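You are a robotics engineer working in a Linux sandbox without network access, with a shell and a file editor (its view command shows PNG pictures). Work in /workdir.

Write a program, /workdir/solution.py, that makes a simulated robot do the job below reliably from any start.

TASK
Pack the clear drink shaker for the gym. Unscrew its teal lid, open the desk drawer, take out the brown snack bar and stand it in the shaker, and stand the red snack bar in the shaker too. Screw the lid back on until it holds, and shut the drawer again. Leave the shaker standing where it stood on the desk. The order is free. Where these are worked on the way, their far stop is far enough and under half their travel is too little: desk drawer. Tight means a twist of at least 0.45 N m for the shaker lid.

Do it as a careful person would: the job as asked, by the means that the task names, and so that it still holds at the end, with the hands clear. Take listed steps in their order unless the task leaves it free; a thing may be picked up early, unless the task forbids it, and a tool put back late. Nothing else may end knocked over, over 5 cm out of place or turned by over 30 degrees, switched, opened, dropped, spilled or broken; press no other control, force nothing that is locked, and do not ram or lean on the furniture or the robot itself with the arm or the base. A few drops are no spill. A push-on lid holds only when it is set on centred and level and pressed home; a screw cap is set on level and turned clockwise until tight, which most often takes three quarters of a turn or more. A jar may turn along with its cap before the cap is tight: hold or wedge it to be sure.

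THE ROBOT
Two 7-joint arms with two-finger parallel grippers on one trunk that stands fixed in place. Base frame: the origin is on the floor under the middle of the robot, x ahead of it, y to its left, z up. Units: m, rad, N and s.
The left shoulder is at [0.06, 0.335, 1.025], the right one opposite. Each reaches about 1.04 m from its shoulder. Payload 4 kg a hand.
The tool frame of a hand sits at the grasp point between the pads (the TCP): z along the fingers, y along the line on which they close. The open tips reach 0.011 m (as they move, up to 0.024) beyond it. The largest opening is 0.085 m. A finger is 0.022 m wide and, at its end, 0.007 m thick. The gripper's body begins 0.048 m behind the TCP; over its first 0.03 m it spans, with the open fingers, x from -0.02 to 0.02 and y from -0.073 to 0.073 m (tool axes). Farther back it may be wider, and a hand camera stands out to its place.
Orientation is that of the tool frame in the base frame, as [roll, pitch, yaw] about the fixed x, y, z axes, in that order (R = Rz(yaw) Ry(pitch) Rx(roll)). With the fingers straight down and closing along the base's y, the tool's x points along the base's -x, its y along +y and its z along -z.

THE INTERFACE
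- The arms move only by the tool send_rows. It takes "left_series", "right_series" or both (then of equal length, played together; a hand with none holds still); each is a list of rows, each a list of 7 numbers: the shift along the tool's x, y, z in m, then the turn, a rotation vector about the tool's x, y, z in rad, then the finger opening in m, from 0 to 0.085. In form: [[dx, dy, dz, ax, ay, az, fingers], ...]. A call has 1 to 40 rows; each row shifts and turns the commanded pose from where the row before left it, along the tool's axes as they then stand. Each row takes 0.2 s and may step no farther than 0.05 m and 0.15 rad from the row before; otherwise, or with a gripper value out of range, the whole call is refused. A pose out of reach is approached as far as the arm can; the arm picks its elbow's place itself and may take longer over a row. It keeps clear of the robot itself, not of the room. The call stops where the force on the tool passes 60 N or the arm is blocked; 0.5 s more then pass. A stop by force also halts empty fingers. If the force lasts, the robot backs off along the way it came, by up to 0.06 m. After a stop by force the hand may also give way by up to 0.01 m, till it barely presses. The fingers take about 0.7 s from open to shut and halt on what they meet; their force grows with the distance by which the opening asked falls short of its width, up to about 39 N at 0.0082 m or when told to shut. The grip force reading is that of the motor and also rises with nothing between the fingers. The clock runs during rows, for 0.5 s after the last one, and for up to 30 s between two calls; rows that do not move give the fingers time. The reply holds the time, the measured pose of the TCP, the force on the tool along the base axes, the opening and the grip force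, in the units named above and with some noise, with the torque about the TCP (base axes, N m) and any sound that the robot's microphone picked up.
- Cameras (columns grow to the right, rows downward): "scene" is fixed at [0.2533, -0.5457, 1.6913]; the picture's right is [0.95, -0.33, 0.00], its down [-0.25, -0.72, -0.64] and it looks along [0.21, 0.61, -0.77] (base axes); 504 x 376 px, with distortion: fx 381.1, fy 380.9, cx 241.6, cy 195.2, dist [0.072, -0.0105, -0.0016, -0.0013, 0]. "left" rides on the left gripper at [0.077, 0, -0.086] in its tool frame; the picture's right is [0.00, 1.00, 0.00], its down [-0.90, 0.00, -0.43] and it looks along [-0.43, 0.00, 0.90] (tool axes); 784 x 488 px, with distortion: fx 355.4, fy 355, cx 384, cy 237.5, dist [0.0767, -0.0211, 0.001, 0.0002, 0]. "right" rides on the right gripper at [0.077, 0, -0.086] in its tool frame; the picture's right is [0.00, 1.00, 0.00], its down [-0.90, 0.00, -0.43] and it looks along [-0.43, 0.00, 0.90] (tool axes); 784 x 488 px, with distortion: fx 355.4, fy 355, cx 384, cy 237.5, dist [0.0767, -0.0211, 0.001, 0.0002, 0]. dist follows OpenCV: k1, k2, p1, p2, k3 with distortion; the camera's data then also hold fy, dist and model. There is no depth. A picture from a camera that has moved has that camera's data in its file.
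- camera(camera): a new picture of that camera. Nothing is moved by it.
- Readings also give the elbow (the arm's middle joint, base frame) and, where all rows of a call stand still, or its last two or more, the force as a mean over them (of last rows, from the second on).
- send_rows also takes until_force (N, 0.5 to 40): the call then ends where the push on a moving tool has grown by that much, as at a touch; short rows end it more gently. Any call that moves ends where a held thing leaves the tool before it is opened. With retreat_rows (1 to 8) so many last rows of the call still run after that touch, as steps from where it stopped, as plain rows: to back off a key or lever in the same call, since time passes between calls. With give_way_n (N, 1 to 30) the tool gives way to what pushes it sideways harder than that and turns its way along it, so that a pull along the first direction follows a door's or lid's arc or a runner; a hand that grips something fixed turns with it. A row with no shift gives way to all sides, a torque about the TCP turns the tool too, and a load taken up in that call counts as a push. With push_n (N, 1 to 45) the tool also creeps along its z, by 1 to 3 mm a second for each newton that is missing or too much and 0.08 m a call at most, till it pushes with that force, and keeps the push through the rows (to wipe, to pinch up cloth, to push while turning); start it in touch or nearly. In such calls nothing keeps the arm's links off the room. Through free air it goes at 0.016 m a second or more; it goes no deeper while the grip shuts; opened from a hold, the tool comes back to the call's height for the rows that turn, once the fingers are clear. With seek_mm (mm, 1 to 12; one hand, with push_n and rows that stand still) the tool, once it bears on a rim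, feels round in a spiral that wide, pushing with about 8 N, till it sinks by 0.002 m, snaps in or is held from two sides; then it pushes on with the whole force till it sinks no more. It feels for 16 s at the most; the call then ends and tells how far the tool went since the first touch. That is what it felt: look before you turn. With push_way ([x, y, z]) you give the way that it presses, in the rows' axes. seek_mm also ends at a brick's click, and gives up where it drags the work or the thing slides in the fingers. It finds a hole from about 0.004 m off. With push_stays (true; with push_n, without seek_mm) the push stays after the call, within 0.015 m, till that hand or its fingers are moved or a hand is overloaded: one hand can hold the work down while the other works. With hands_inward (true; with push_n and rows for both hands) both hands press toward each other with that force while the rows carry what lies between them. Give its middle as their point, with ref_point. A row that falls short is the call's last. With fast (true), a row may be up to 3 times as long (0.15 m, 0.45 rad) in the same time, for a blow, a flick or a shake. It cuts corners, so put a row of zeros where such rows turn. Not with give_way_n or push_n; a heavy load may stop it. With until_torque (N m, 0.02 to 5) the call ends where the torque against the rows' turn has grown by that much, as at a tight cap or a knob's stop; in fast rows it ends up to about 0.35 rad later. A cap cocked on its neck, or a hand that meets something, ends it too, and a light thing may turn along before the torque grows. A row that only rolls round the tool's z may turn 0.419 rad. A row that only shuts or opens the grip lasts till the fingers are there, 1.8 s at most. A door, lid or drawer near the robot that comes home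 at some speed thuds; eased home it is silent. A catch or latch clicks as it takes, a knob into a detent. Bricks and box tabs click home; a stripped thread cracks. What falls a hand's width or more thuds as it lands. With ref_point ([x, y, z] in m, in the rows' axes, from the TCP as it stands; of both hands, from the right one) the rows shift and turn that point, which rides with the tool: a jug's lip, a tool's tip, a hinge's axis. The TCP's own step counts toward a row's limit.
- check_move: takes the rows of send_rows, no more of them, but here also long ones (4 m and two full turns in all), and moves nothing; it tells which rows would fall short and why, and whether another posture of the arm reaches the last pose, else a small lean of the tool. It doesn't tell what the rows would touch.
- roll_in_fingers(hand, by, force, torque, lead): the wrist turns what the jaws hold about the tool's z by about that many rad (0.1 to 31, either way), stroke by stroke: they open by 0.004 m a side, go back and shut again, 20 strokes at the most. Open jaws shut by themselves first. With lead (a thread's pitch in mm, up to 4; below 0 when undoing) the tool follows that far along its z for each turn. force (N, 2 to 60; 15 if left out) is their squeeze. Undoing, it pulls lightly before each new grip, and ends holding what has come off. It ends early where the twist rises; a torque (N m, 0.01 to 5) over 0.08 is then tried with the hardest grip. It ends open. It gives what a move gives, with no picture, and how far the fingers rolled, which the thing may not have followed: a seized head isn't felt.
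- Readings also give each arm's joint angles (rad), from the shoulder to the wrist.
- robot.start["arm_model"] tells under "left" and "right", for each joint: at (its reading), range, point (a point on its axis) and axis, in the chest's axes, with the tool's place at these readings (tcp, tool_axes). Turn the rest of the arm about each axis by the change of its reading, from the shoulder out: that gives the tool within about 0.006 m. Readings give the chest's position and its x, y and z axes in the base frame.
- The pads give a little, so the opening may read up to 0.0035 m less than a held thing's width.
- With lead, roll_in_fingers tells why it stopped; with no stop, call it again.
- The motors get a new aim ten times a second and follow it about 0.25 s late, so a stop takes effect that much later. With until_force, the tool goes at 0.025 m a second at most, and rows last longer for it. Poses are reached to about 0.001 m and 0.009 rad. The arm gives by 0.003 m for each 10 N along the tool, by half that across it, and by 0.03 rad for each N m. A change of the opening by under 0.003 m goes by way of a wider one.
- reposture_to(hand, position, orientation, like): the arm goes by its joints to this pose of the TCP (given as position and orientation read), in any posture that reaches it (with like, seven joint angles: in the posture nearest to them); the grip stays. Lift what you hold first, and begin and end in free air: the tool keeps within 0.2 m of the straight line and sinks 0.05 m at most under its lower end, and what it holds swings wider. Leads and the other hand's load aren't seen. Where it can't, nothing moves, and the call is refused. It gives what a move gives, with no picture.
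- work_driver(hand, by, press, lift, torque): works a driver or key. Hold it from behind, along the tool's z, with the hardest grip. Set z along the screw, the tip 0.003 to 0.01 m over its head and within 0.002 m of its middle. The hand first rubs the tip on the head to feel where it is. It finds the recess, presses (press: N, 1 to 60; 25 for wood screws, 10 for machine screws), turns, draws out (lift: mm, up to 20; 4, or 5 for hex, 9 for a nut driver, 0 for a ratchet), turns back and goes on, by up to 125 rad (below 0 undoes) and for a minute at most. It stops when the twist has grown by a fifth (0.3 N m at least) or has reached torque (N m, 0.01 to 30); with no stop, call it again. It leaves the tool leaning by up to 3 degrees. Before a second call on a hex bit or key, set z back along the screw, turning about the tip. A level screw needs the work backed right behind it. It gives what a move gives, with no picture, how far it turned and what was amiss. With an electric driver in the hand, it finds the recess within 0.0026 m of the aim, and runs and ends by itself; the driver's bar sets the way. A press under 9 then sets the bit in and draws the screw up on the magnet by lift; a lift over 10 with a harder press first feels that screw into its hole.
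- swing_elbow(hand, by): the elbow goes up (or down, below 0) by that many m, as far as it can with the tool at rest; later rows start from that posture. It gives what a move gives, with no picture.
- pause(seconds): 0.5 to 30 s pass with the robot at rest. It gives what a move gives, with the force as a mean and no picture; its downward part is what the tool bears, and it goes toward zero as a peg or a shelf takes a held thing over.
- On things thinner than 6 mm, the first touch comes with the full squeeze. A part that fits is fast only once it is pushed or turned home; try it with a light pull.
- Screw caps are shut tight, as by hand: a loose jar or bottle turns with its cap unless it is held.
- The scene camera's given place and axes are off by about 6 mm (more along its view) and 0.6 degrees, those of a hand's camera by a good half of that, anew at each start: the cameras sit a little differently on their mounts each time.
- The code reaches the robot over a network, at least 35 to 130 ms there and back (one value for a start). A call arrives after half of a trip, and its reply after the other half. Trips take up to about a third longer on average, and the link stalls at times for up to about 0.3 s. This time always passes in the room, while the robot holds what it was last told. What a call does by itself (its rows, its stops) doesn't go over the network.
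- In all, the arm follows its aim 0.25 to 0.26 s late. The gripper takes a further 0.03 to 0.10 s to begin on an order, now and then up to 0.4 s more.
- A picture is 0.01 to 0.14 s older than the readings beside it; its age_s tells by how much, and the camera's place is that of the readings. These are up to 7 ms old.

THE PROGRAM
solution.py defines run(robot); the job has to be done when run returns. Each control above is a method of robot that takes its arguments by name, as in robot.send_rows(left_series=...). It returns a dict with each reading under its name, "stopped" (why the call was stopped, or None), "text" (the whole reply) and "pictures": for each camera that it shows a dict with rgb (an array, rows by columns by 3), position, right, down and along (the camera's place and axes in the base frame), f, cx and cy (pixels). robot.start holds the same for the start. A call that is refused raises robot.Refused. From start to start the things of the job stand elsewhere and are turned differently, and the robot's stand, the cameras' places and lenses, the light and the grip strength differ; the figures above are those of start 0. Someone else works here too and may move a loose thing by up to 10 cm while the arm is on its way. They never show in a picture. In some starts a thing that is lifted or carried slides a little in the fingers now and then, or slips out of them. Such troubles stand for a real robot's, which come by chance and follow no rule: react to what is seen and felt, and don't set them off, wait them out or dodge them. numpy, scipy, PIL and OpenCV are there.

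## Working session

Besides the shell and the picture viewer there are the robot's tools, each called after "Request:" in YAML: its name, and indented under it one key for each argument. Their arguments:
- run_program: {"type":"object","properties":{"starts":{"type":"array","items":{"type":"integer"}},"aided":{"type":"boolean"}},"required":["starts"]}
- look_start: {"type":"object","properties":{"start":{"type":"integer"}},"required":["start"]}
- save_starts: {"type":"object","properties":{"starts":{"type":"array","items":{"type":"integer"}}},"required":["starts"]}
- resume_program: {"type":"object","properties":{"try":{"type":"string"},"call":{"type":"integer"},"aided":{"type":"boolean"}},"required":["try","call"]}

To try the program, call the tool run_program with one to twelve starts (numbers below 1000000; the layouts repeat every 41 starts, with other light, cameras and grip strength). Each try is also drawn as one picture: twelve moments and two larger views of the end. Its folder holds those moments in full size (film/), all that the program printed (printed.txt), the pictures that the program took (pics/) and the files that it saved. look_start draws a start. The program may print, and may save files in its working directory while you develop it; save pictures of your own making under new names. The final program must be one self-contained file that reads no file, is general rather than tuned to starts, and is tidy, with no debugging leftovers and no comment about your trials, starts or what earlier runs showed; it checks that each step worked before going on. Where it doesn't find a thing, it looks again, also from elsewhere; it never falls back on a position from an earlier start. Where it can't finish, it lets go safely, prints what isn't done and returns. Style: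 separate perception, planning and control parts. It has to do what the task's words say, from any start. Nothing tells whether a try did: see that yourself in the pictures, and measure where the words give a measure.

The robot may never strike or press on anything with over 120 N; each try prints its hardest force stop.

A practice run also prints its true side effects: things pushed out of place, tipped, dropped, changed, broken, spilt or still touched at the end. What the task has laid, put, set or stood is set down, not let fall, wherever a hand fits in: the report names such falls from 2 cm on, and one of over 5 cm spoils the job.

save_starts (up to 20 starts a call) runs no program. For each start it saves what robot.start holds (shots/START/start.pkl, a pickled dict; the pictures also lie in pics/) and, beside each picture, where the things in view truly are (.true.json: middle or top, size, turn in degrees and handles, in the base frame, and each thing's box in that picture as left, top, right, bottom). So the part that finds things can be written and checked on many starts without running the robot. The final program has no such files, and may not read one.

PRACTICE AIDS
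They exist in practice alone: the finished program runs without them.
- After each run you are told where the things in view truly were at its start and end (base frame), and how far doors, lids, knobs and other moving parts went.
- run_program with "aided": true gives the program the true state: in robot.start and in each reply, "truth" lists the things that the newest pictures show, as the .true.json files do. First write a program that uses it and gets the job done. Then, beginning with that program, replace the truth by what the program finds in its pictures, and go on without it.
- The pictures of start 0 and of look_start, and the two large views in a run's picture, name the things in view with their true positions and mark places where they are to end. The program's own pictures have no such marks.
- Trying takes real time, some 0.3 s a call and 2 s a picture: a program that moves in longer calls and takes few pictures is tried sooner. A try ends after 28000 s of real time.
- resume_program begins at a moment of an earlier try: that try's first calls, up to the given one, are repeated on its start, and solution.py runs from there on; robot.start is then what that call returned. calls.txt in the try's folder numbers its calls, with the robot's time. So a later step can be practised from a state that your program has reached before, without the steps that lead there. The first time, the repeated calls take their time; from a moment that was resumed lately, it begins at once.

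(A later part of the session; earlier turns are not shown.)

```bash
cd /workdir; cat src/c_plan.py
```

```text
# ================================================================ planning

class Chain:
    """Kinematics of one arm, for many postures at once."""

    def __init__(self, model, chest):
        self.limits = np.array(model["range"])
        self.zero = np.array(model["at"])
        self.points = np.array(model["point"]) + chest
        self.axes = unit(model["axis"])
        self.cross = np.array([np.cross(np.eye(3), axis) for axis in self.axes])
        self.tool = pose(np.array(model["tcp"]) + chest, turn(turn_of(np.array(model["tool_axes"]).T)))
        tool, points, axes = (a[0] for a in self.frames(np.zeros((1, 7))))
        self.signs = np.sign(axes[np.arange(7), [2, 1, 2, 1, 2, 1, 2]])
        self.upright = tool[:3, :3]
        self.shoulder = np.array([*points[0, :2], points[1, 2]])
        self.upper, self.fore, self.hand = np.diff([*points[[1, 3, 5], 2], tool[2, 3]])

    def frames(self, q):
        """Tool frames, joint points and joint axes."""
        n = len(q)
        rot, shift = np.tile(np.eye(3), (n, 1, 1)), np.zeros((n, 3))
        points, axes = np.empty((n, 7, 3)), np.empty((n, 7, 3))
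        for i, k in enumerate(self.cross):
            points[:, i] = rot @ self.points[i] + shift
            axes[:, i] = rot @ self.axes[i]
            angle = (q[:, i] - self.zero[i])[:, None, None]
            rot = rot @ (np.eye(3) + np.sin(angle) * k + (1 - np.cos(angle)) * (k @ k))
            shift = points[:, i] - rot @ self.points[i]
        tool = np.tile(np.eye(4), (n, 1, 1))
        tool[:, :3, :3], tool[:, :3, 3] = rot, shift
        return tool @ self.tool, points, axes

    def track(self, goals, q, rounds=3):
        """The nearest postures that reach the goals, and which of them do."""
        for i in range(rounds + 1):
            tool, points, axes = self.frames(q)
            twist = np.cross(tool[:, :3, :3], goals[:, :3, :3], axis=1).sum(2) / 2
            error = np.hstack([goals[:, :3, 3] - tool[:, :3, 3], 0.3 * twist])
            if i == rounds:
                return q, np.linalg.norm(error, axis=1) < 0.002
            rows = np.concatenate([np.cross(axes, tool[:, None, :3, 3] - points), 0.3 * axes], axis=2)
            normal = np.swapaxes(rows, 1, 2) @ rows + 1e-4 * np.eye(6)
            step = (rows @ np.linalg.solve(normal, error[..., None]))[..., 0]
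            step /= np.maximum(1.0, np.abs(step).max(1, keepdims=True) / 0.3)
            q = np.clip(q + step, self.limits[:, 0], self.limits[:, 1])

    def postures(self, goals, swivels=(0.0, 0.5, -0.5, 1.0, -1.0)):
        """Postures with the elbow on the upper side for each goal, and the goal's index for each posture."""
        line = goals[:, :3, 3] - self.hand * goals[:, :3, 2] - self.shoulder
        span = np.linalg.norm(line, axis=1)
        index = np.flatnonzero((span < self.upper + self.fore - 0.004) & (span > 0.25))
        if not len(index):
            return np.empty((0, 7)), index
        swivel = np.tile(swivels, len(index))[:, None]
        index = np.repeat(index, len(swivels))
        line, span = line[index], span[index, None]
        along = line / span
        side = unit(np.cross(UP, along) + 1e-9)
        out = np.cos(swivel) * np.cross(along, side) + np.sin(swivel) * side
        part = (span ** 2 + self.upper ** 2 - self.fore ** 2) / (2 * span)
        elbow = part * along + np.sqrt(self.upper ** 2 - part ** 2) * out
        a, b = unit(elbow), unit(line - elbow)
        hinge = unit(np.cross(a, b))
        inner = np.stack([np.cross(hinge, a), hinge, a], axis=2)
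        outer = np.stack([np.cross(hinge, b), hinge, b], axis=1) @ goals[index, :3, :3] @ self.upright.T
        bend = np.arccos((a * b).sum(1))
        q = np.vstack([np.column_stack([self._zyz(inner, s), bend, self._zyz(outer, t)])
                       for s in (1, -1) for t in (1, -1)]) * self.signs
        index = np.tile(index, 4)
        keep = (self.slack(q) > 0.05).all(1)
        q, reached = self.track(goals[index[keep]], q[keep], 4)
        return q[reached], index[keep][reached]

    @staticmethod
    def _zyz(m, sign):
        return np.column_stack([np.arctan2(sign * m[:, 1, 2], sign * m[:, 0, 2]),
                                sign * np.arccos(np.clip(m[:, 2, 2], -1, 1)),
                                np.arctan2(sign * m[:, 2, 1], -sign * m[:, 2, 0])])

    def slack(self, q):
        return np.minimum(q - self.limits[:, 0], self.limits[:, 1] - q)

    def strain(self, q):
        """Grows near the joints' ends and near a straight elbow or wrist."""
        near_end = np.clip(1 - self.slack(q) / [0.6, 0.4, 0.6, 0.5, 0.6, 0.4, 0.6], 0, None)
        return 3 * (near_end ** 2).sum(1) + 0.6 * np.clip(1 - np.abs(q[:, 5]) / 0.35, 0, None)


# Balls (x, y, z, radius) that cover the hand, in the tool frame.
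HAND_BALLS = np.array([
    [0, 0.016, -0.07, 0.026], [0, -0.016, -0.07, 0.026], [0, 0.048, -0.065, 0.026], [0, -0.048, -0.065, 0.026],
    [0, 0, -0.115, 0.042], [0, 0, -0.16, 0.046], [0, 0, -0.21, 0.046], [0, 0, -0.26, 0.046], [0, 0, -0.31, 0.055],
    [0.083, 0, -0.102, 0.028], [0.062, 0.022, -0.17, 0.034], [0.062, -0.022, -0.17, 0.034], [-0.05, 0, -0.11, 0.022]])


def finger_balls(opening):
    return np.array([[0, side * (opening / 2 + out), z, radius] for side in (1, -1)
                     for out, z, radius in ((0.003, 0.004, 0.010), (0.012, -0.028, 0.016))])


def shaker_balls():
    return np.array([[0, 0, z, SHAKER_RADIUS] for z in (0.035, 0.068, 0.102, 0.135)])


def lid_balls():
    return np.column_stack([ring(0.027, LID_HEIGHT / 2, 6), np.full(6, 0.012)])


def bar_balls():
    corners = [[x, y, 0, 0.01] for x in (-0.056, 0.056) for y in (-0.01, 0.01)]
    return np.array([[x, 0, 0, 0.015] for x in np.linspace(-0.036, 0.036, 4)] + corners)


def placed(frame, balls):
    return np.column_stack([carry(frame, balls[:, :3]), balls[:, 3]])


def arm_balls(chain, q, extra):
    """Centres (postures by balls by 3) and radii of the balls that cover an arm with its fingers and load."""
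    tool, points, _ = chain.frames(q)
    own = np.vstack([HAND_BALLS, extra])
    centres = [np.einsum("nij,kj->nki", tool[:, :3, :3], own[:, :3]) + tool[:, None, :3, 3]]
    for first, second, shares in ((1, 3, (0.42, 0.56, 0.7, 0.85, 1.0)), (3, 5, (0.2, 0.4, 0.6, 0.8))):
        centres.append(np.stack([points[:, first] + s * (points[:, second] - points[:, first]) for s in shares], 1))
    return np.concatenate(centres, 1), np.concatenate([own[:, 3], np.full(9, 0.052)])


def box_distance(points, low, high):
    beyond = np.maximum(np.subtract(low, points), np.subtract(points, high))
    return np.linalg.norm(np.maximum(beyond, 0), axis=-1) + np.minimum(beyond.max(-1), 0)


def post_distance(points, middle, radius, bottom, top):
    radial = np.linalg.norm(points[..., :2] - middle, axis=-1)
    return box_distance(np.stack([radial, points[..., 2]], -1), (-9, bottom), (radius, top))


class Room:
    """What the arms keep clear of: the robot's stand, the desk with all on it, and the drawer."""

    def __init__(self):
        self.desk = None
        self.pulled = 0.0
        self.things = {}
        self.decoys = []
        self.clutter = np.empty((0, 3))
        self.surveyed = False

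    def distance(self, points, ignore=()):
        found = [box_distance(points, *PLATE),
                 post_distance(points, (-0.05, 0), 0.04, 0, 2.0), post_distance(points, (0, 0), 0.1, 0, 0.7),
                 *(post_distance(points, (0.06, side), 0.055, 0.7, 1.07) for side in (0.33, -0.33)),
                 points[..., 0] + 0.22, 0.92 - np.abs(points[..., 1])]
        if self.desk is None:
            found.append(points[..., 2] - 1.0)
        else:
            p = carry(inverse(self.desk), points)
            front = DRAWER_FRONT - (0.0 if "drawer" in ignore else self.pulled)
            outer, top = DRAWER_HALF + DRAWER_WALL, DESK_TOP if self.surveyed else DESK_TOP + LID_TOP
            case = np.minimum(box_distance(p, (DRAWER_FRONT, -0.6, 0), (0.45, 0.5, 0.75)),
                              box_distance(p, (front, -outer, 0.62), (0, outer, DRAWER_RIM)))
            hollow = box_distance(p, (front + DRAWER_WALL, -DRAWER_HALF, DRAWER_FLOOR), (0.1, DRAWER_HALF, 2))
            found += [np.maximum(case, -hollow),
                      box_distance(p, (DESK_EDGE - 0.004, -0.73, DESK_LIP[1]), (0.45, 0.62, top)),
                      box_distance(p, (DESK_LIP[0], -0.73, DESK_LIP[1]), (0.45, 0.62, 0.745)),
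                      box_distance(p, (0.21, -0.34, 0.75), (0.45, 0.05, 0.81)), 0.40 - p[..., 0],
                      post_distance(p, LAMP, 0.13, 0.75, 1.2), post_distance(p, LAMP, 0.24, 1.17, 1.55)]
        for name, balls in self.things.items():
            if name not in ignore:
                found.append(ball_distance(points, balls))
        return np.min(found, axis=0)

    def crowding(self, points):
        """From 0 to 1: how near the nearest of some points comes to the small things in the drawer."""
        apart = np.linalg.norm(np.reshape(points, (-1, 1, 3)) - self.clutter, axis=2).min(initial=1.0)
        return max(0.0, 1 - apart / 0.018)


def ball_distance(points, balls):
    square = (points ** 2).sum(-1)[..., None] + (balls[:, :3] ** 2).sum(-1) - 2 * points @ balls[:, :3].T
    return (np.sqrt(np.maximum(square, 0)) - balls[:, 3]).min(-1)


# Joint moves keep the fingers from pointing up by more than this.
FINGER_RISE = 0.04


class Planner:
    """Finds postures and paths for one arm in the room."""

    def __init__(self, chain, room):
        self.chain, self.room = chain, room
        self.random = np.random.default_rng(0)

    def clearance(self, q, extra, other=None, ignore=()):
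        centres, radii = arm_balls(self.chain, q, extra)
        distance = self.room.distance(centres, ignore)
        if other is not None:
            distance = np.minimum(distance, ball_distance(centres, other))
        return (distance - radii).min(1)

    def follow(self, routes, q, extra, other=None, ignore=(), margin=0.004):
        """Cost (infinite where it fails) and end posture of following straight legs through each route's poses."""
        q, worst = q.copy(), np.zeros(len(q))
        alive = np.arange(len(q))
        for leg in range(max(1, routes.shape[1] - 1)):
            a, b = routes[:, leg], routes[:, min(leg + 1, routes.shape[1] - 1)]
            if not len(alive):
                break
            length = np.linalg.norm((b - a)[alive, :3, 3], axis=1).max()
            angle = np.linalg.norm(turn_of(np.swapaxes(a[alive, :3, :3], 1, 2) @ b[alive, :3, :3]), axis=1).max()
            count = int(np.ceil(max(length / 0.035, angle / 0.2)))
            for share in np.linspace(0, 1, count + 1)[min(leg, 1):]:
                if not len(alive):
                    break
                q[alive], reached = self.chain.track(blend(a[alive], b[alive], share), q[alive])
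                free = self.clearance(q[alive], extra, other, ignore)
                cost = self.chain.strain(q[alive]) + 1.5 * np.clip(1 - free / 0.04, 0, None) ** 2
                worst[alive] = np.maximum(worst[alive], cost)
                alive = alive[reached & (free > margin) & (self.chain.slack(q[alive]) > 0.08).all(1)]
        cost = np.full(len(q), np.inf)
        cost[alive] = worst[alive]
        return cost, q

    def rank(self, routes, prices, near, extra, other=None, ignore=(), margin=0.004):
        """For each route the cost, first posture and last posture of the best way to follow it."""
        routes = np.asarray(routes)
        q, index = self.chain.postures(routes[:, 0])
        q, index = (values[routes[index, 0, 2, 2] < FINGER_RISE] for values in (q, index))
        best = np.full(len(routes), np.inf)
        first, last = np.zeros((len(routes), 7)), np.zeros((len(routes), 7))
        if len(q):
            cost, end = self.follow(routes[index], q, extra, other, ignore, margin)
            _, points, _ = self.chain.frames(q)
            cost += np.asarray(prices)[index] + 0.05 * np.abs(q - near).sum(1) + 1.5 * (1.45 - points[:, 3, 2])
            for k in np.argsort(-cost):
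                best[index[k]], first[index[k]], last[index[k]] = cost[k], q[k], end[k]
        return best, first, last

    def step_up(self, tool, q, extra):
        """Of the poses a small shift and turn away from a hemmed-in one, that which gains most height and room."""
        goals = nudged(tool, lattice((0.01, 0.01, 0.01, 0.08, 0.08, 0.08), 1))
        q, reached = self.chain.track(goals, np.tile(q, (len(goals), 1)))
        free = self.clearance(q, extra)
        gain = goals[:, 2, 3] - 0.06 * np.clip(1 - free / 0.025, 0, None) ** 2 - 0.02 * self.chain.strain(q)
        return goals[np.where(reached & (free >= min(0.004, free[0])), gain, -np.inf).argmax()]

    def transit(self, start, goal, extra, other, ignore=()):
        """Postures to pass through, by joint moves, from start to goal; None where no clear way is found."""
        ends = np.array([start, goal])
        end_tools = self.chain.frames(ends)[0]
        end_tips = end_tools[:, :3, 3]
        end_room = self.clearance(ends, extra, other, ignore)

        def clear(a, b):
            """Which joint moves keep their distance; near the two ends less distance will do."""
            share = np.linspace(0, 1, 2 + int(np.abs(b - a).max() / 0.07))[1:, None]
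            q = (a[:, None] * (1 - share) + b[:, None] * share).reshape(-1, 7)
            tools = self.chain.frames(q)[0]
            tips = tools[:, :3, 3]
            away = np.linalg.norm(tips[:, None] - end_tips, axis=2)
            wanted = np.minimum(0.04, (end_room - 0.003 + 0.15 * away).min(1))
            good = self.clearance(q, extra, other, ignore) > wanted
            good &= tips[:, 2] > min(end_tips[:, 2].min(), 0.9) - 0.02
            good &= tools[:, 2, 2] < max(FINGER_RISE, end_tools[:, 2, 2].max() + 0.01)
            return good.reshape(len(a), -1).all(1)

        def nearest(nodes, q):
            return np.linalg.norm(q[:, None] - nodes, axis=2).argmin(1)

        if clear(ends[:1], ends[1:])[0]:
            return [goal]
        trees = [[[start]], [[goal]]]
        for attempt in range(50):
            grown, far = trees[attempt % 2], trees[1 - attempt % 2]
            nodes, far_nodes = (np.array([way[-1] for way in tree]) for tree in (grown, far))
            wish = start + self.random.random((40, 1)) * (goal - start)
            wish += (0.35 + 0.02 * attempt) * self.random.standard_normal((40, 7))
            wish = np.clip(wish, self.chain.limits[:, 0] + 0.15, self.chain.limits[:, 1] - 0.15)
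            parent = nearest(nodes, wish)
            step = wish - nodes[parent]
            new = nodes[parent] + unit(step) * self.random.uniform(0.2, 0.8, (40, 1))
            good = clear(nodes[parent], new) & (self.chain.slack(new) > 0.1).all(1)
            if not good.any():
                continue
            ways = [grown[p] + [q] for p, q in zip(parent[good], new[good])]
            grown += ways
            partner = nearest(far_nodes, new[good])
            linked = clear(new[good], far_nodes[partner])
            joined = [way + far[p][::-1] for way, p, ok in zip(ways, partner, linked) if ok]
            if joined:
                way = np.array(min(joined, key=lambda w: np.linalg.norm(np.diff(w, axis=0), axis=1).sum()))
                way, kept = way[::-1] if attempt % 2 else way, []
                while len(way) > 1:
                    direct = clear(np.tile(way[0], (len(way) - 1, 1)), way[1:])
                    way = way[1 + np.flatnonzero(direct).max(initial=0):]
                    kept.append(way[0])
                return kept
        return None


def tip_reach(opening):
    """How far the fingertips stand beyond the TCP."""
    return 0.024 - 0.013 * (opening / WIDE) ** 2.2


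def tip_corners(opening):
    """The outer corners of the fingertips, in the tool frame."""
    return box((-0.011, 0.011), (-opening / 2 - 0.007, opening / 2 + 0.007), (tip_reach(opening),))


def drawer_reach(desk):
    """How far the drawer can come out before its front meets the robot's plate."""
    outer = DRAWER_HALF + DRAWER_WALL
    for pulled in np.arange(0.0, DRAWER_TRAVEL + 0.001, 0.002):
        front = [(DRAWER_FRONT - pulled, y, 0.72) for y in np.linspace(-outer, outer, 80)]
        front += [HANDLE + (-pulled - 0.006, y, 0.04) for y in (-0.055, 0.055)]
        if box_distance(carry(desk, front), *PLATE).min() < 0.002:
            return pulled
    return DRAWER_TRAVEL


def handle_routes(desk, pulled, goal):
    """Ways to take the drawer by its handle and slide it, with their prices."""
    routes, prices = [], []
    for tilt, lean, roll in itertools.product(deg([52, 60, 70, 80]), deg([0, 15, -15, 30, -30]), deg([90, -90])):
        grip = desk @ pose(HANDLE - [pulled, 0, 0], aim(0, tilt, roll)) @ spin(y=lean) @ pose([0, 0, -0.015])
        end = shifted(grip, (pulled - goal) * desk[:3, 0])
        routes.append([shifted(grip, -0.05 * desk[:3, 0]), grip, end, backed(end, 0.025)])
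        prices.append(abs(lean) + abs(tilt - deg(70)))
    return routes, prices


def panel_routes(desk, pulled, goal):
    """Ways to take the drawer by the top of its front panel and slide it, with their prices."""
    routes, prices = [], []
    for side, lean, roll in itertools.product((-0.22, -0.1, 0.05, 0.2), deg([0, 25, -25, 45, -45]), deg([90, -90])):
        place = [DRAWER_FRONT + DRAWER_WALL / 2 - pulled, side, DRAWER_RIM]
        grip = desk @ pose(place, aim(0, 0, roll)) @ spin(y=lean)
        end = shifted(grip, (pulled - goal) * desk[:3, 0])
        routes.append([shifted(grip, 0.06 * UP), grip, end, shifted(end, 0.06 * UP)])
        prices.append(abs(lean))
    return routes, prices


def viewpoints(target, azimuths, slopes, distances):
    """Tool poses from which the hand's camera looks down at a point."""
    camera = inverse(pose(CAMERA_PLACE) @ spin(y=CAMERA_PITCH))
    return [[backed(pose(target, aim(azimuth, np.pi / 2 - slope, roll)), distance) @ camera]
            for azimuth, slope, distance, roll in itertools.product(azimuths, slopes, distances, (0, np.pi))]


def over_desk(desk, point, border=0.05):
    """How far a point lies short of a line that runs a little inside the desk's front edge."""
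    return max(0.0, DESK_EDGE + border - carry(inverse(desk), point)[0])


def meeting_places(desk, shaker):
    """Places to pass a thing from hand to hand, with prices: best over the desk, and away from the shaker."""
    def price(place):
        apart = np.linalg.norm(place[:2] - shaker[:2, 3])
        return 12 * over_desk(desk, place, 0.11) + 12 * max(0.0, 0.28 - apart) + abs(place[1])

    places = [min(box((x,), np.arange(-0.3, 0.31, 0.1), (0.94,)), key=price) for x in (0.6, 0.72, 0.8, 0.88)]
    return [(place, price(place)) for place in places]


def shaker_grip(shaker, azimuth):
    return pose(shaker[:3, 3] + SHAKER_WAIST * UP, aim(azimuth, deg(87))) @ pose([0, 0, -0.001])


def work_poses(side, tips):
    """Tool poses at which the hand on one side can hold the shaker for the other, its mouth tipped toward that one."""
    return [pose([x, y, 0.90], aim(-side * azimuth, deg(87))) @ spin(z=side * tip)
            for x, y, azimuth, tip in itertools.product((0.5, 0.58, 0.66, 0.74), (-0.14, 0, 0.14, 0.28),
                                                        deg([15, 40, 65]), tips)]


def lid_grip(lid, azimuth, tilt=0.0, roll=0.0):
    """A grip across the lid, whose frame is at the middle of its lower edge."""
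    axes = aim(azimuth, tilt, roll)
    height = 0.005 + tip_reach(2 * LID_RADIUS) * np.cos(tilt) + 0.011 * np.sin(tilt)
    return lid @ pose([0, 0, height] - 0.004 * np.sin(tilt) * level(azimuth), axes)


def bar_grip(bar, surface, opening, tilt, along, roll, skew, lean):
    """A grip across the width of a lying bar, whose x points to the end that stays free.

    A hand that leans to one side, as it must beside a wall, also keeps to that side as far as its opening allows.
    """
    axes = turn(lean * bar[:3, 0]) @ aim(heading(bar[:3, 0]) + skew, tilt, roll)
    place = carry(bar, [along, -0.008 * np.sign(lean), 0]) - 0.014 * axes[:, 2]
    place[2] = surface + 0.003 - (np.vstack([tip_corners(opening), tip_corners(BAR_WIDTH)]) @ axes[2]).min()
    return pose(place, axes)


def bar_grips(room, bar, surface, opening, skews, leans, blocked):
    """Grips across a lying bar: for each the bar's frame, the tool's pose and a price, higher near blocked grips."""
    grips = []
    tips = box((-0.011, 0.011), (-opening / 2 - 0.004, -0.022, 0.022, opening / 2 + 0.004), (tip_reach(opening),))
    for end, tilt, along, roll, skew, lean in itertools.product(
            (0, np.pi), deg([0, 15, 30, 42, 52, 60, 67]), (-0.012, -0.024, -0.034), (0, np.pi), deg(skews), deg(leans)):
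        grip = bar_grip(bar @ spin(z=end), surface, opening, tilt, along, roll, skew, lean)
        price = 0.4 * abs(tilt) + 10 * abs(along + 0.026) + 3 * abs(skew) + 8 * abs(lean)
        price += 0.6 * sum(np.less(gap(grip, other), (0.025, 0.5)).sum() for other in blocked)
        grips.append((bar @ spin(z=end), grip, price + 5 * room.crowding(carry(grip, tips))))
    return grips


def fingertip_at(point, axes):
    """The tool pose at which the lowest edge of the shut fingertips is at a point."""
    return pose(point - tip_reach(0) * axes[:, 2] + 0.011 * np.sign(axes[2, 0].round(3)) * axes[:, 0], axes)


def drag_shifts(room, name, bar):
    """Shifts that bring a lying bar toward the desk's front or the drawer's open middle, the best first."""
    place = carry(inverse(room.desk), bar[:3, 3])
    goal = ((DRAWER_FRONT - room.pulled + DESK_LIP[0]) / 2, -0.1) if place[2] < DRAWER_RIM else (DESK_EDGE + 0.1, 0.0)
    onward = np.sign(goal[0] - place[0]) * room.desk[:3, 0]
    outline = carry(bar, box(np.linspace(-0.06, 0.06, 9), (-0.015, 0.015), (0,)))

    def distance(shift):
        return np.linalg.norm((goal - (place + shift @ room.desk[:3, :3])[:2]) * (1, 0.5))

    def prospect(shift):
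        """How far the shifted bar is from the goal, and how crowded its further way."""
        return distance(shift) + 0.04 * room.crowding([outline + shift + length * onward for length in (0.01, 0.03)])

    options = []
    ways = ((0, 0.085), (25, 0.07), (-25, 0.07), (60, 0.055), (-60, 0.055), (90, 0.055))
    for half, (angle, longest), share in itertools.product((0, np.pi), ways, (0.3, 0.5, 1.0)):
        shift = share * longest * level(heading(bar[:3, 0]) + half + deg(angle))
        swept = np.array([outline + part * shift for part in (0.4, 0.8, 1.15)])
        gain = max(measure(0 * shift) - measure(shift) for measure in (distance, prospect))
        if gain > 0.003 and room.distance(swept[-1], (name,)).min() > 0.004:
            options.append((prospect(shift) + 0.08 * room.crowding(swept), shift))
    return [shift for _, shift in sorted(options, key=lambda option: option[0])]


def drag_routes(desk, bar, shift):
    """Ways to set the shut fingertips on a bar and draw it along, with their prices.

    They bear on the bar's far shoulder, since a bar drawn sideways by its middle rolls. A flat hand steepens as it
    comes out from under the desk, to clear the drawer's front.
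    """
    routes, prices = [], []
    for along, slant, tilt, roll in itertools.product(
            (-0.038, 0.0, 0.038), deg([0, 25, -25, 50, -50]), deg([3, 25, 45, 55, 62, 66, 69, 72]), (0, np.pi)):
        point = carry(bar, [along, -0.014 * unit(shift) @ bar[:3, 1], 0]) + BAR_THICK / 2 * UP
        azimuth, steeper = heading(desk[:3, 0]) + slant, 2.5 * (tilt > deg(60)) * max(0.0, -shift @ desk[:3, 0])
        touch = fingertip_at(point, aim(azimuth, tilt, roll))
        end = fingertip_at(point + shift, aim(azimuth, tilt - steeper, roll))
        above, after = shifted(touch, 0.004 * UP), shifted(end, 0.004 * UP)
        routes.append([shifted(backed(above, 0.1), 0.008 * UP), above, end, after, backed(after, 0.05)])
        prices.append(0.3 * abs(tilt - 0.6) + 0.3 * abs(slant) + 20 * abs(along - 0.025 * unit(shift) @ bar[:3, 0]))
    return routes, prices


def level_frames(held, shoulder, spot, pitch, flips):
    """Frames for a held thing at a spot, pitched and flipped, with the fingers pointing about away from a shoulder."""
    frames = []
    for flip, slant in itertools.product(flips, deg([0, 40, -40])):
        lying = spin(y=pitch) @ spin(x=flip)
        yaw = heading(spot - shoulder) - heading((lying @ inverse(held))[:3, 2]) + slant
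        frames.append(pose(spot) @ spin(z=yaw) @ lying)
    return frames


def fin_grip(overlap):
    """In a bar's frame: the tool pointing at its free end, closing on its thickness, the tips so far over it."""
    return pose([BAR_LENGTH / 2 + tip_reach(0) - overlap, 0, 0], np.array([[0, 0, -1], [1, 0, 0], [0, -1, 0]]))


def slide_in(shaker, height, flip):
    """Tool poses that bring a bar held by its fin into the tipped shaker, its foot so high over the axis."""
    axis = shaker[:3, 2]
    upper = unit(UP - axis[2] * axis)
    reach = BAR_LENGTH - BAR_FIN + tip_reach(0)
    route = []
    for depth, foot, hand in ((-0.025, height, height), (0.06, height, height), (reach + 0.011, height - 0.006, 0.0)):
        tip = carry(shaker, [0, 0, SHAKER_RIM - depth]) + foot * upper
        z = unit(-reach * axis + (foot - hand) * upper)
        x = unit(np.cross(flip * upper, z))
        route.append(pose(tip - reach * z, np.column_stack([x, np.cross(z, x), z])))
    return route
```

```bash
cd /workdir; cat src/d_ctrl.py; ls dev; ls -d */ | head -30; cat build
```

```text
# ================================================================ control

class Slipped(Trouble):
    """What a hand held has left it."""

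    def __init__(self, thing, hand, frame):
        super().__init__(f"the {thing} left the {hand} hand")
        self.thing, self.frame = thing, frame


class Declined(Trouble):
    """The robot has refused a call."""


class Arm:
    """One arm: its readings, what it holds, and the robot calls that move it."""

    def __init__(self, robot, hand, readings, room):
        self.robot, self.hand, self.readings, self.room = robot, hand, readings, room
        self.side = 1 if hand == "left" else -1
        self.chain = Chain(robot.start["arm_model"][hand], np.array(robot.start["chest position"]))
        self.planner = Planner(self.chain, room)
        self.eye = Eye()
        self.other = None
        self.opening = WIDE
        self.command = self.tool
        self.thing, self.held, self.load, self.least = None, None, np.empty((0, 4)), 0.0

    def read(self, name):
        return np.array(self.readings[f"{self.hand}_{name}"], float)

    @property
    def tool(self):
        return pose(self.read("position"), Rotation.from_euler("xyz", self.read("orientation")).as_matrix())

    @property
    def joints(self):
        return self.read("joint angles")

    @property
    def width(self):
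        return float(self.read("width"))

    def extra(self):
        return np.vstack([finger_balls(self.width), self.load])

    def balls(self, posture=None, bare=False):
        """The balls that cover the arm; bare leaves out the fingers and what they hold."""
        q = self.joints if posture is None else posture
        centres, radii = arm_balls(self.chain, q[None], np.empty((0, 4)) if bare else self.extra())
        return np.column_stack([centres[0], radii])

    def hold(self, thing, frame, balls):
        """Note that the fingers hold a thing, which is at this frame."""
        self.thing, self.held = thing, inverse(self.tool) @ frame
        self.load, self.least = placed(self.held, balls), max(0.5 * self.width, self.width - 0.02)
        self.room.things.pop(thing, None)

    def forget(self):
        self.thing, self.held, self.load, self.least = None, None, np.empty((0, 4)), 0.0

    def call(self, name, **arguments):
        try:
            reply = getattr(self.robot, name)(**arguments)
        except self.robot.Refused as refusal:
            raise Declined(f"{name} was refused: {refusal}") from refusal
        self.readings.update(reply)
        for arm in (self, self.other):
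            if arm.width < arm.least:
                slipped, self.command = Slipped(arm.thing, arm.hand, arm.tool @ arm.held), self.tool
                arm.forget()
                raise slipped
        return reply

    def send(self, rows, **options):
        for i in range(0, len(rows), 40):
            reply = self.call("send_rows", **{f"{self.hand}_series": rows[i:i + 40]}, **options)
            if reply["stopped"]:
                break
        return reply

    def rows(self, route, step, angle):
        rows, here = [], self.command
        for goal in route:
            length, swing = gap(here, goal)
            count = max(1, int(np.ceil(max(length / step, swing / angle))))
            marks = [blend(here, goal, share) for share in np.linspace(0, 1, count + 1)]
            for a, b in zip(marks, marks[1:]):
                move = inverse(a) @ b
                rows.append([float(x) for x in (*move[:3, 3], *turn_of(move[:3, :3]), self.opening)])
            here = goal
        return rows

    def feel(self, *route, step=0.006, angle=0.1, **options):
        """Straight legs through the poses; tells whether something stopped the hand on the way."""
        stopped = bool(self.send(self.rows(route, step, angle), **options)["stopped"])
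        length, swing = gap(self.tool, route[-1])
        astray = stopped or "push_n" in options or length > 0.012 or swing > 0.06
        self.command = self.tool if astray else route[-1]
        return stopped

    def glide(self, *route, step=0.02, angle=0.1):
        """Straight legs through the poses, in free air."""
        self.feel(*route, step=step, angle=angle)
        length, swing = gap(self.tool, route[-1])
        if length > 0.015 or swing > 0.08:
            raise Trouble(f"the {self.hand} hand fell short of its goal")

    def wrench(self, **options):
        """Stand still, or press as the options say, and tell the force and the torque on the tool."""
        self.send([[0.0] * 6 + [self.opening]] * 4, **options)
        if options:
            self.command = self.tool
        return np.array([self.read("force"), self.read("wrist_torque")])

    def fingers(self, opening):
        """Set the opening of the empty hand, and tell the width reached."""
        if self.thing is not None:
            raise Trouble(f"the {self.hand} hand still holds the {self.thing}")
        self.opening = float(opening)
        self.send([[0.0] * 6 + [self.opening]] * 2)
        return self.width

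    def spread(self, opening=WIDE):
        if self.opening != opening:
            self.fingers(opening)

    def release(self, opening=WIDE):
        self.forget()
        self.fingers(opening)

    def can_follow(self, *route, ignore=(), margin=0.002, berth=0.0):
        """Whether straight legs are clear; a berth is kept from the other arm with its fingers and its load."""
        cost, _ = self.planner.follow(np.array([[self.tool, *route]]), self.joints[None], self.extra(),
                                      self.other.balls(bare=not berth) + [0, 0, 0, berth], ignore, margin)
        return bool(np.isfinite(cost[0]))

    def travel(self, posture):
        """Go to a posture by joint moves on a clear way."""
        if np.abs(posture - self.joints).max() < 0.03:
            return
        way = self.planner.transit(self.joints, posture, self.extra(), self.other.balls())
        if way is None:
            raise Trouble(f"no clear way for the {self.hand} arm")
        for goal in way:
            start = self.joints
            count = int(np.ceil(np.abs(goal - start).max() / (0.9 if self.thing is None else 0.6)))
            for share in np.linspace(0, 1, count + 1)[1:]:
                self.reposture(start + share * (goal - start))

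    def reposture(self, posture, halvings=3):
        """One joint move; where the robot refuses it, two of half the length."""
        tool = self.chain.frames(posture[None])[0][0]
        try:
            reply = self.call("reposture_to", hand=self.hand, position=tool[:3, 3].tolist(), like=posture.tolist(),
                              orientation=Rotation.from_matrix(tool[:3, :3]).as_euler("xyz").tolist())
        except Declined:
            if not halvings:
                raise
            self.reposture((self.joints + posture) / 2, halvings - 1)
            return self.reposture(posture, halvings - 1)
        astray = reply["stopped"] or gap(self.tool, tool)[0] > 0.02
        self.command = self.tool if astray else tool
        if astray:
            raise Trouble(f"the {self.hand} arm was stopped on its way")

    def picture(self, camera=None):
        return self.call("camera", camera=camera or self.hand)["pictures"][camera or self.hand]

    def view(self):
        return self.eye.view(self.picture(), self.tool, self.width)
base.py
brown.json
brown.pkl
bv.py
cache
cal.py
core.py
data.py
dbar.py
dbg.py
dm.py
dry.py
dry2.py
e1.py
e10.py
e11.py
e12.py
e13.py
e14.py
e2.py
e20.py
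e21.py
e22.py
e23.py
e24.py
e25.py
e26.py
e27.py
e28.py
e29.py
e3.py
e30.py
e31.py
e32.py
e33.py
e34.py
e4.py
e40.py
e41.py
e42.py
e5.py
e6.py
e7.py
e8.py
e9.py
ed.py
ev54.py
fake.py
fd.py
fd2.py
fd3.py
fd4.py
fd5.py
fd6.py
feat.pkl
feat.py
hook.py
lg
mem.py
model.py
mont.py
o1
o2
p1.py
p2.py
p3.py
p30.py
p31.py
p32.py
p33.py
p34.py
p4.py
p5.py
peek.py
pl
ringfit.py
rv.py
set054.pkl
sm
sm2
stub.py
t1.py
t2.py
t3.py
tb2.py
tb3.py
tbar.py
tcover.py
tdesk.py
th.py
tmeet.py
tsh.py
tstand.py
tw.py
tw2.py
tw3.py
vb.py
wire.py
x1.py
x10.py
x11.py
x12.py
x13.py
x2.py
x3.py
x4.py
x5.py
x6.py
x7.py
x8.py
x9.py
__pycache__/
dev/
pics/
runs/
shots/
src/
src_bak1/
src_bak2/
src_bak3/
src_bak4/
src_bak5/
src_bak6/
src_bak7/
src_bak8/
src_bak9/
start0/
#!/bin/bash
# build [stub] [extra files] : development build of solution.py
cd /workdir
if [ "$1" = final ]; then cat src/a_head.py src/b_see.py src/c_plan.py src/d_ctrl.py src/e_job.py | grep -v "^ *LOG" > solution.py; exit; fi
cat src/a_head.py $(ls src/b_see.py 2>/dev/null) src/c_plan.py src/d_ctrl.py src/e_job.py > dev/core.py
cat dev/core.py dev/hook.py $(for f in "$@"; do echo dev/$f.py; done) > solution.py
python -m py_compile solution.py
```

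```bash
cd /workdir; cat dev/sm2; cat dev/pl; cat dev/hook.py | head -120; ls runs | tail -12; ls runs/059_start352
```

```text
#!/bin/bash
# shorter summary: leaves out small slides
/workdir/dev/sm $1 ${2:-130} | grep -v -e '!! from' -e 'cpu ' | awk -F'[()]' '/SLID/{split($2,a," "); if (a[1]*a[1]+a[2]*a[2]+a[3]*a[3]<150) next} /find_bar.*close_in.*ERR/{split($2,a," "); if (a[1]*a[1]+4*a[2]*a[2]<220) next} {print}' | uniq
grep -h STROKE /workdir/runs/$1_start*/log.txt | awk '{printf "%s%s ", $2, ($3=="True"?"T|":"")}'; echo; grep -c HOVER /workdir/runs/$1_start*/log.txt | cut -d: -f2 | tr '\n' ' '
#!/bin/bash
# pictures with their call numbers and times
paste <(grep camera runs/$1/calls.txt | cut -d' ' -f1,2) <(ls runs/$1/pics | grep png | sort -n | tail -n +4 | sed 's/.png//') | sed -n ${2:-1},${3:-999}p | tr '\n\t' '; '

import pickle, time, builtins, sys, traceback
_log=open('log.txt','a')
def print(*a,**k): builtins.print(*a,file=_log,flush=True)
np.set_printoptions(precision=4, suppress=True, linewidth=200)
LAST={'reply':{},'truth':None,'n':0,'t':time.process_time()}
TNAME={'red bar':'snack bar','brown bar':'snack bar','shaker':'drink shaker','lid':'shaker lid'}
def where(n=2):
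    names=[f.name for f in traceback.extract_stack()[:-n] if hasattr(Job,f.name) and f.name not in('run','attempt','succeeds','view','__init__','park')]
    return '/'.join(names[-2:])
def mm(v): return '('+' '.join('%.1f'%(1000*x) for x in np.ravel(v))+')'
_call=Arm.call
def call(self,name,**k):
    LAST['n']+=1; dt=time.process_time()-LAST['t']
    if dt>6: print('   cpu %.0f s'%dt,where())
    real=getattr(self.robot,name)
    class R:
        Refused=self.robot.Refused
    def spy(**kk):
        r=real(**kk); LAST['truth']=r.get('truth'); LAST['reply']=r; return r
    rb=self.robot; self.robot=R; setattr(R,name,spy)
    try: r=_call(self,name,**k)
    except Trouble as t:
        if 'like' in k:
            q=self.joints+np.linspace(0,1,9)[:,None]*(np.array(k['like'])-self.joints); c,r=arm_balls(self.chain,q,np.empty((0,4))); tips=self.chain.frames(q)[0][:,:3,3]
            print('   !! from',self.hand,self.joints.round(2),'to',np.round(k['like'],2),'other %.3f'%(ball_distance(c,self.other.balls(bare=True))-r).min(),'room %.3f'%(self.room.distance(c)-r).min(),'z',tips[[0,4,8],2].round(2),'xy',tips[8,:2].round(2))
        print(LAST['n'],'!!',where(),t,'|',(LAST['reply'].get('stopped') or '')[:150]); raise
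    finally: self.robot=rb; LAST['t']=time.process_time()
    h=self.hand; snd=[x for x in r['text'].split('\n') if x.lower().startswith(('sound','heard','micro'))]
    rows=k.get(h+'_series'); still=rows and not np.any(np.array(rows)[:,:6])
    F=np.linalg.norm(self.read('force'))
    if r['stopped'] or snd or F>12 or (still and rows[0][6]==0) or VERBOSE and name!='camera' or 'until_torque' in k:
        print(LAST['n'],h[0],where(),mm(self.tool[:3,3]),'F',self.read('force'),'Mz %.2f'%(self.read('wrist_torque')@self.tool[:3,2]),'w %.1f'%(1000*self.width),(r['stopped'] or '').replace('stopped in row','row').replace('the force on the tool','F').replace(' hand)',')').split(' changed by')[0][:70],*snd)
    for a in (self,self.other):
        if a.thing and LAST['truth']:
            mid=(a.tool@a.held)@np.array([0,0,{'shaker':.084,'lid':.01}.get(a.thing,0),1])
            c=[t for t in LAST['truth'] if t['name']==TNAME[a.thing]]
            if c:
                t=min(c,key=lambda t:np.linalg.norm(t['centre']-mid[:3])); e=a.tool[:3,:3].T@(t['centre']-mid[:3]); key=(a.hand,a.thing,a.held.tobytes())
                if np.linalg.norm(e)<.08 and (key not in LAST or np.linalg.norm(LAST[key]-e)>.0025):
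                    print(LAST['n'],'  ','SLID' if key in LAST else 'held',a.hand[0],a.thing,mm(e),'tilt',t['tilt'],where(),'F',a.read('force'),a.other.read('force')); LAST[key]=e
    seen=LAST.setdefault('seen',{}); busy={TNAME[a.thing] for a in (self,self.other) if a.thing}
    if 'drink shaker' in busy: busy|={'shaker lid','snack bar'}
    for t in LAST['truth'] or []:
        nm=t['name']
        if nm=='snack bar':
            if abs(t['centre'][2]-.79)>.008: continue
        elif nm not in('drink shaker','shaker lid') or nm=='shaker lid' and t['centre'][2]>.82: continue
        if nm in busy: seen.pop(nm,None); continue
        if nm in seen and np.linalg.norm(np.subtract(t['centre'],seen[nm][0]))>.004: print(LAST['n'],'   MOVED',nm,mm(np.subtract(t['centre'],seen[nm][0])),'since',seen[nm][1],h[0],name,where(),'hand at %.2f'%np.linalg.norm(self.tool[:3,3]-t['centre']))
        seen[nm]=(t['centre'],LAST['n'])
    for nm in busy: seen.pop(nm,None)
    return r
Arm.call=call
_picture=Arm.picture
def picture(self,camera=None):
    p=_picture(self,camera); f='v%03d_%s_%s'%(LAST['n'],camera or self.hand,where().replace('/','-'))
    cv2.imwrite(f+'.png',p['rgb'][:,:,::-1])
    j=LAST['job']
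    pickle.dump(dict(picture={k:v for k,v in p.items() if k!='rgb'},truth=LAST['truth'],tool=self.tool,width=self.width,other=self.other.balls(),own=self.balls(),thing=self.thing,held=self.held,
        other_tool=self.other.tool,other_thing=self.other.thing,other_held=self.other.held,desk=j.room.desk,pulled=j.room.pulled,capped=j.capped,packed=list(j.packed)),open(f+'.pkl','wb'))
    return p
Arm.picture=picture
_attempt=Job.attempt
def attempt(self,step,*a):
    LAST['job']=self
    pass; print('==',step.__name__,*a,'call',LAST['n'],'t',self.arms[0].readings['clock'])
    ok=_attempt(self,step,*a)
    if not ok and STOP: raise SystemExit
    return ok
Job.attempt=attempt
def tget(name,near):
    c=[t for t in LAST['truth'] or [] if t['name']==name]
    return min(c,key=lambda t:np.linalg.norm(np.subtract(t['centre'],near)),default=None)
def spied(fn,name,key,h):
    def f(*a,**k):
        out=fn(*a,**k); F=out[0] if isinstance(out,tuple) else out; info=LOG.get(key)
        if key=='bar': info=sorted([o[0] for o in info])[::-1][:2]
        t=F is not None and name and tget(name,F[:3,3]); e=''
        if t:
            E=carry(F,[0,0,h])-t['centre']; e=mm(E)
            if key=='bar': e=mm(E@F[:3,:3])+' %.0f deg'%np.degrees(wrap(heading(F[:3,0])-deg(t['yaw']),np.pi))
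            if np.linalg.norm(E)>(.006 if 'close_in' in where() or key=='held' else .025): e+=' ERR'
        print(LAST['n'],'  see',fn.__name__,where(),'None' if F is None else e or mm(F[:3,3]),np.round(info,2),out[1] if isinstance(out,tuple) else '')
        return out
    return f
find_shaker=spied(find_shaker,'drink shaker','shaker',.084); shaker_in_fingers=spied(shaker_in_fingers,'drink shaker','held',.084)
find_lid=spied(find_lid,'shaker lid','lid',.0085); find_bar=spied(find_bar,'snack bar','bar',0); find_desk=spied(find_desk,None,'desk',0)
_bif=bar_in_fingers
def bar_in_fingers(*a):
    F=_bif(*a); t=F is not None and tget('snack bar',F[:3,3])
    print(LAST['n'],'  see fin',np.round(LOG['fin'],2),mm((F[:3,3]-t['centre'])@a[1][:3,:3]) if t else 'ERR'); return F
_feel=Arm.feel
def feel(self,*r,**k):
    a=self.tool
    if k.get('step')==0.002:
        s,l=tget('drink shaker',a[:3,3]),tget('shaker lid',a[:3,3])
        if s and l: print('   HOVER lid-shaker',mm(np.subtract(l['centre'],s['centre'])),'tilt',s['tilt'],l['tilt'],'lid err',mm((a@self.held)[:2,3]-l['centre'][:2]))
    out=_feel(self,*r,**k)
    if 'until_torque' in k: print('   STROKE %.2f'%gap(a,self.tool)[1],out)
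    return out
Arm.feel=feel
_st=Job.screw_tight
def screw_tight(self,*a):
    LOG['twist']=[]
    try: return _st(self,*a)
    finally: print('   TWIST',' '.join('%.2f'%x for x in LOG['twist']),'wound %.2f'%self.wound)
Job.screw_tight=screw_tight
_sb=Job.stand_by
def stand_by(self,arm,*a):
    _sb(self,arm,*a)
    if arm.thing: print(LAST['n'],'   STAND',arm.hand[0],arm.thing,'%.1f'%LOG['stand'],mm(carry(inverse(self.room.desk),(arm.tool@arm.held)[:3,3])))
Job.stand_by=stand_by
_bp=Job.bar_plan
def bar_plan(self,*a):
    P=_bp(self,*a); print(LAST['n'],'   PLAN',a[0],len(a[2]),P and (P[0].hand[0],P[1],'lean %.0f'%np.degrees(np.arcsin(P[3][-1][2,1])),'tilt %.0f'%np.degrees(np.arccos(-P[3][-1][2,2])))); return P
Job.bar_plan=bar_plan
VERBOSE=False; STOP=False
_run=run
def run(robot):
058_start364
058_start366
059_start328
059_start329
059_start330
059_start333
059_start336
059_start338
059_start342
059_start352
059_start357
059_start367
calls.txt
film
film.png
log.txt
pics
printed.txt
solution.py
v012_left_survey-overview.pkl
v012_left_survey-overview.png
v013_right_survey-overview.pkl
v013_right_survey-overview.png
v014_left_desk_views-overview.pkl
v014_left_desk_views-overview.png
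v015_right_desk_views-overview.pkl
v015_right_desk_views-overview.png
v016_left_desk_views-overview.pkl
v016_left_desk_views-overview.png
v017_right_desk_views-overview.pkl
v017_right_desk_views-overview.png
v052_left_take_shaker-close_in.pkl
v052_left_take_shaker-close_in.png
v054_left_take_shaker-close_in.pkl
v054_left_take_shaker-close_in.png
v057_left_take_shaker-grip_shaker.pkl
v057_left_take_shaker-grip_shaker.png
v062_left_present-watch_shaker.pkl
v062_left_present-watch_shaker.png
v065_left_present-watch_shaker.pkl
v065_left_present-watch_shaker.png
v091_left_return_shaker-watch_shaker.pkl
v091_left_return_shaker-watch_shaker.png
v107_left_desk_views-overview.pkl
v107_left_desk_views-overview.png
v108_right_desk_views-overview.pkl
v108_right_desk_views-overview.png
v113_left_take_bar-close_in.pkl
v113_left_take_bar-close_in.png
v115_left_take_bar-close_in.pkl
v115_left_take_bar-close_in.png
v152_left_take_shaker-close_in.pkl
v152_left_take_shaker-close_in.png
v154_left_take_shaker-close_in.pkl
v154_left_take_shaker-close_in.png
v157_left_take_shaker-grip_shaker.pkl
v157_left_take_shaker-grip_shaker.png
v161_left_present-watch_shaker.pkl
v161_left_present-watch_shaker.png
v164_left_present-watch_shaker.pkl
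v164_left_present-watch_shaker.png
v166_right_pack.pkl
v166_right_pack.png
v177_left_return_shaker-watch_shaker.pkl
v177_left_return_shaker-watch_shaker.png
v181_left_return_shaker-watch_shaker.pkl
v181_left_return_shaker-watch_shaker.png
v190_left_drawer_views-view_from.pkl
v190_left_drawer_views-view_from.png
v198_left_take_bar-close_in.pkl
v198_left_take_bar-close_in.png
v200_left_take_bar-close_in.pkl
v200_left_take_bar-close_in.png
v235_left_take_shaker-close_in.pkl
v235_left_take_shaker-close_in.png
v237_left_take_shaker-close_in.pkl
v237_left_take_shaker-close_in.png
v240_left_take_shaker-grip_shaker.pkl
v240_left_take_shaker-grip_shaker.png
v244_left_present-watch_shaker.pkl
v244_left_present-watch_shaker.png
v248_left_present-watch_shaker.pkl
v248_left_present-watch_shaker.png
v250_right_pack.pkl
v250_right_pack.png
v261_left_return_shaker-watch_shaker.pkl
v261_left_return_shaker-watch_shaker.png
v265_left_return_shaker-watch_shaker.pkl
v265_left_return_shaker-watch_shaker.png
v276_right_take_lid-close_in.pkl
v276_right_take_lid-close_in.png
v278_right_take_lid-close_in.pkl
v278_right_take_lid-close_in.png
v295_left_take_shaker-close_in.pkl
v295_left_take_shaker-close_in.png
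v297_left_take_shaker-close_in.pkl
v297_left_take_shaker-close_in.png
v300_left_take_shaker-grip_shaker.pkl
v300_left_take_shaker-grip_shaker.png
v304_left_present-watch_shaker.pkl
v304_left_present-watch_shaker.png
v307_left_present-watch_shaker.pkl
v307_left_present-watch_shaker.png
v311_left_seat_lid-watch_shaker.pkl
v311_left_seat_lid-watch_shaker.png
v316_left_seat_lid-watch_shaker.pkl
v316_left_seat_lid-watch_shaker.png
v321_left_seat_lid-watch_shaker.pkl
v321_left_seat_lid-watch_shaker.png
v326_left_seat_lid-watch_shaker.pkl
v326_left_seat_lid-watch_shaker.png
v331_left_return_shaker-watch_shaker.pkl
v331_left_return_shaker-watch_shaker.png
v350_right_take_lid-close_in.pkl
v350_right_take_lid-close_in.png
v352_right_take_lid-close_in.pkl
v352_right_take_lid-close_in.png
v369_left_take_shaker-close_in.pkl
v369_left_take_shaker-close_in.png
v371_left_take_shaker-close_in.pkl
v371_left_take_shaker-close_in.png
v374_left_take_shaker-grip_shaker.pkl
v374_left_take_shaker-grip_shaker.png
v378_left_present-watch_shaker.pkl
v378_left_present-watch_shaker.png
v381_left_present-watch_shaker.pkl
v381_left_present-watch_shaker.png
v385_left_seat_lid-watch_shaker.pkl
v385_left_seat_lid-watch_shaker.png
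v390_left_seat_lid-watch_shaker.pkl
v390_left_seat_lid-watch_shaker.png
v395_left_seat_lid-watch_shaker.pkl
v395_left_seat_lid-watch_shaker.png
v400_left_seat_lid-watch_shaker.pkl
v400_left_seat_lid-watch_shaker.png
v405_left_return_shaker-watch_shaker.pkl
v405_left_return_shaker-watch_shaker.png
v424_right_take_lid-close_in.pkl
v424_right_take_lid-close_in.png
v426_right_take_lid-close_in.pkl
v426_right_take_lid-close_in.png
v442_left_take_shaker-close_in.pkl
v442_left_take_shaker-close_in.png
v444_left_take_shaker-close_in.pkl
v444_left_take_shaker-close_in.png
v447_left_take_shaker-grip_shaker.pkl
v447_left_take_shaker-grip_shaker.png
v451_left_present-watch_shaker.pkl
v451_left_present-watch_shaker.png
v454_left_present-watch_shaker.pkl
v454_left_present-watch_shaker.png
v460_left_seat_lid-watch_shaker.pkl
v460_left_seat_lid-watch_shaker.png
v467_left_present-watch_shaker.pkl
v467_left_present-watch_shaker.png
v470_left_present-watch_shaker.pkl
v470_left_present-watch_shaker.png
v500_left_return_shaker-watch_shaker.pkl
v500_left_return_shaker-watch_shaker.png
v540_left_desk_views-overview.pkl
v540_left_desk_views-overview.png
v541_right_desk_views-overview.pkl
v541_right_desk_views-overview.png
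```

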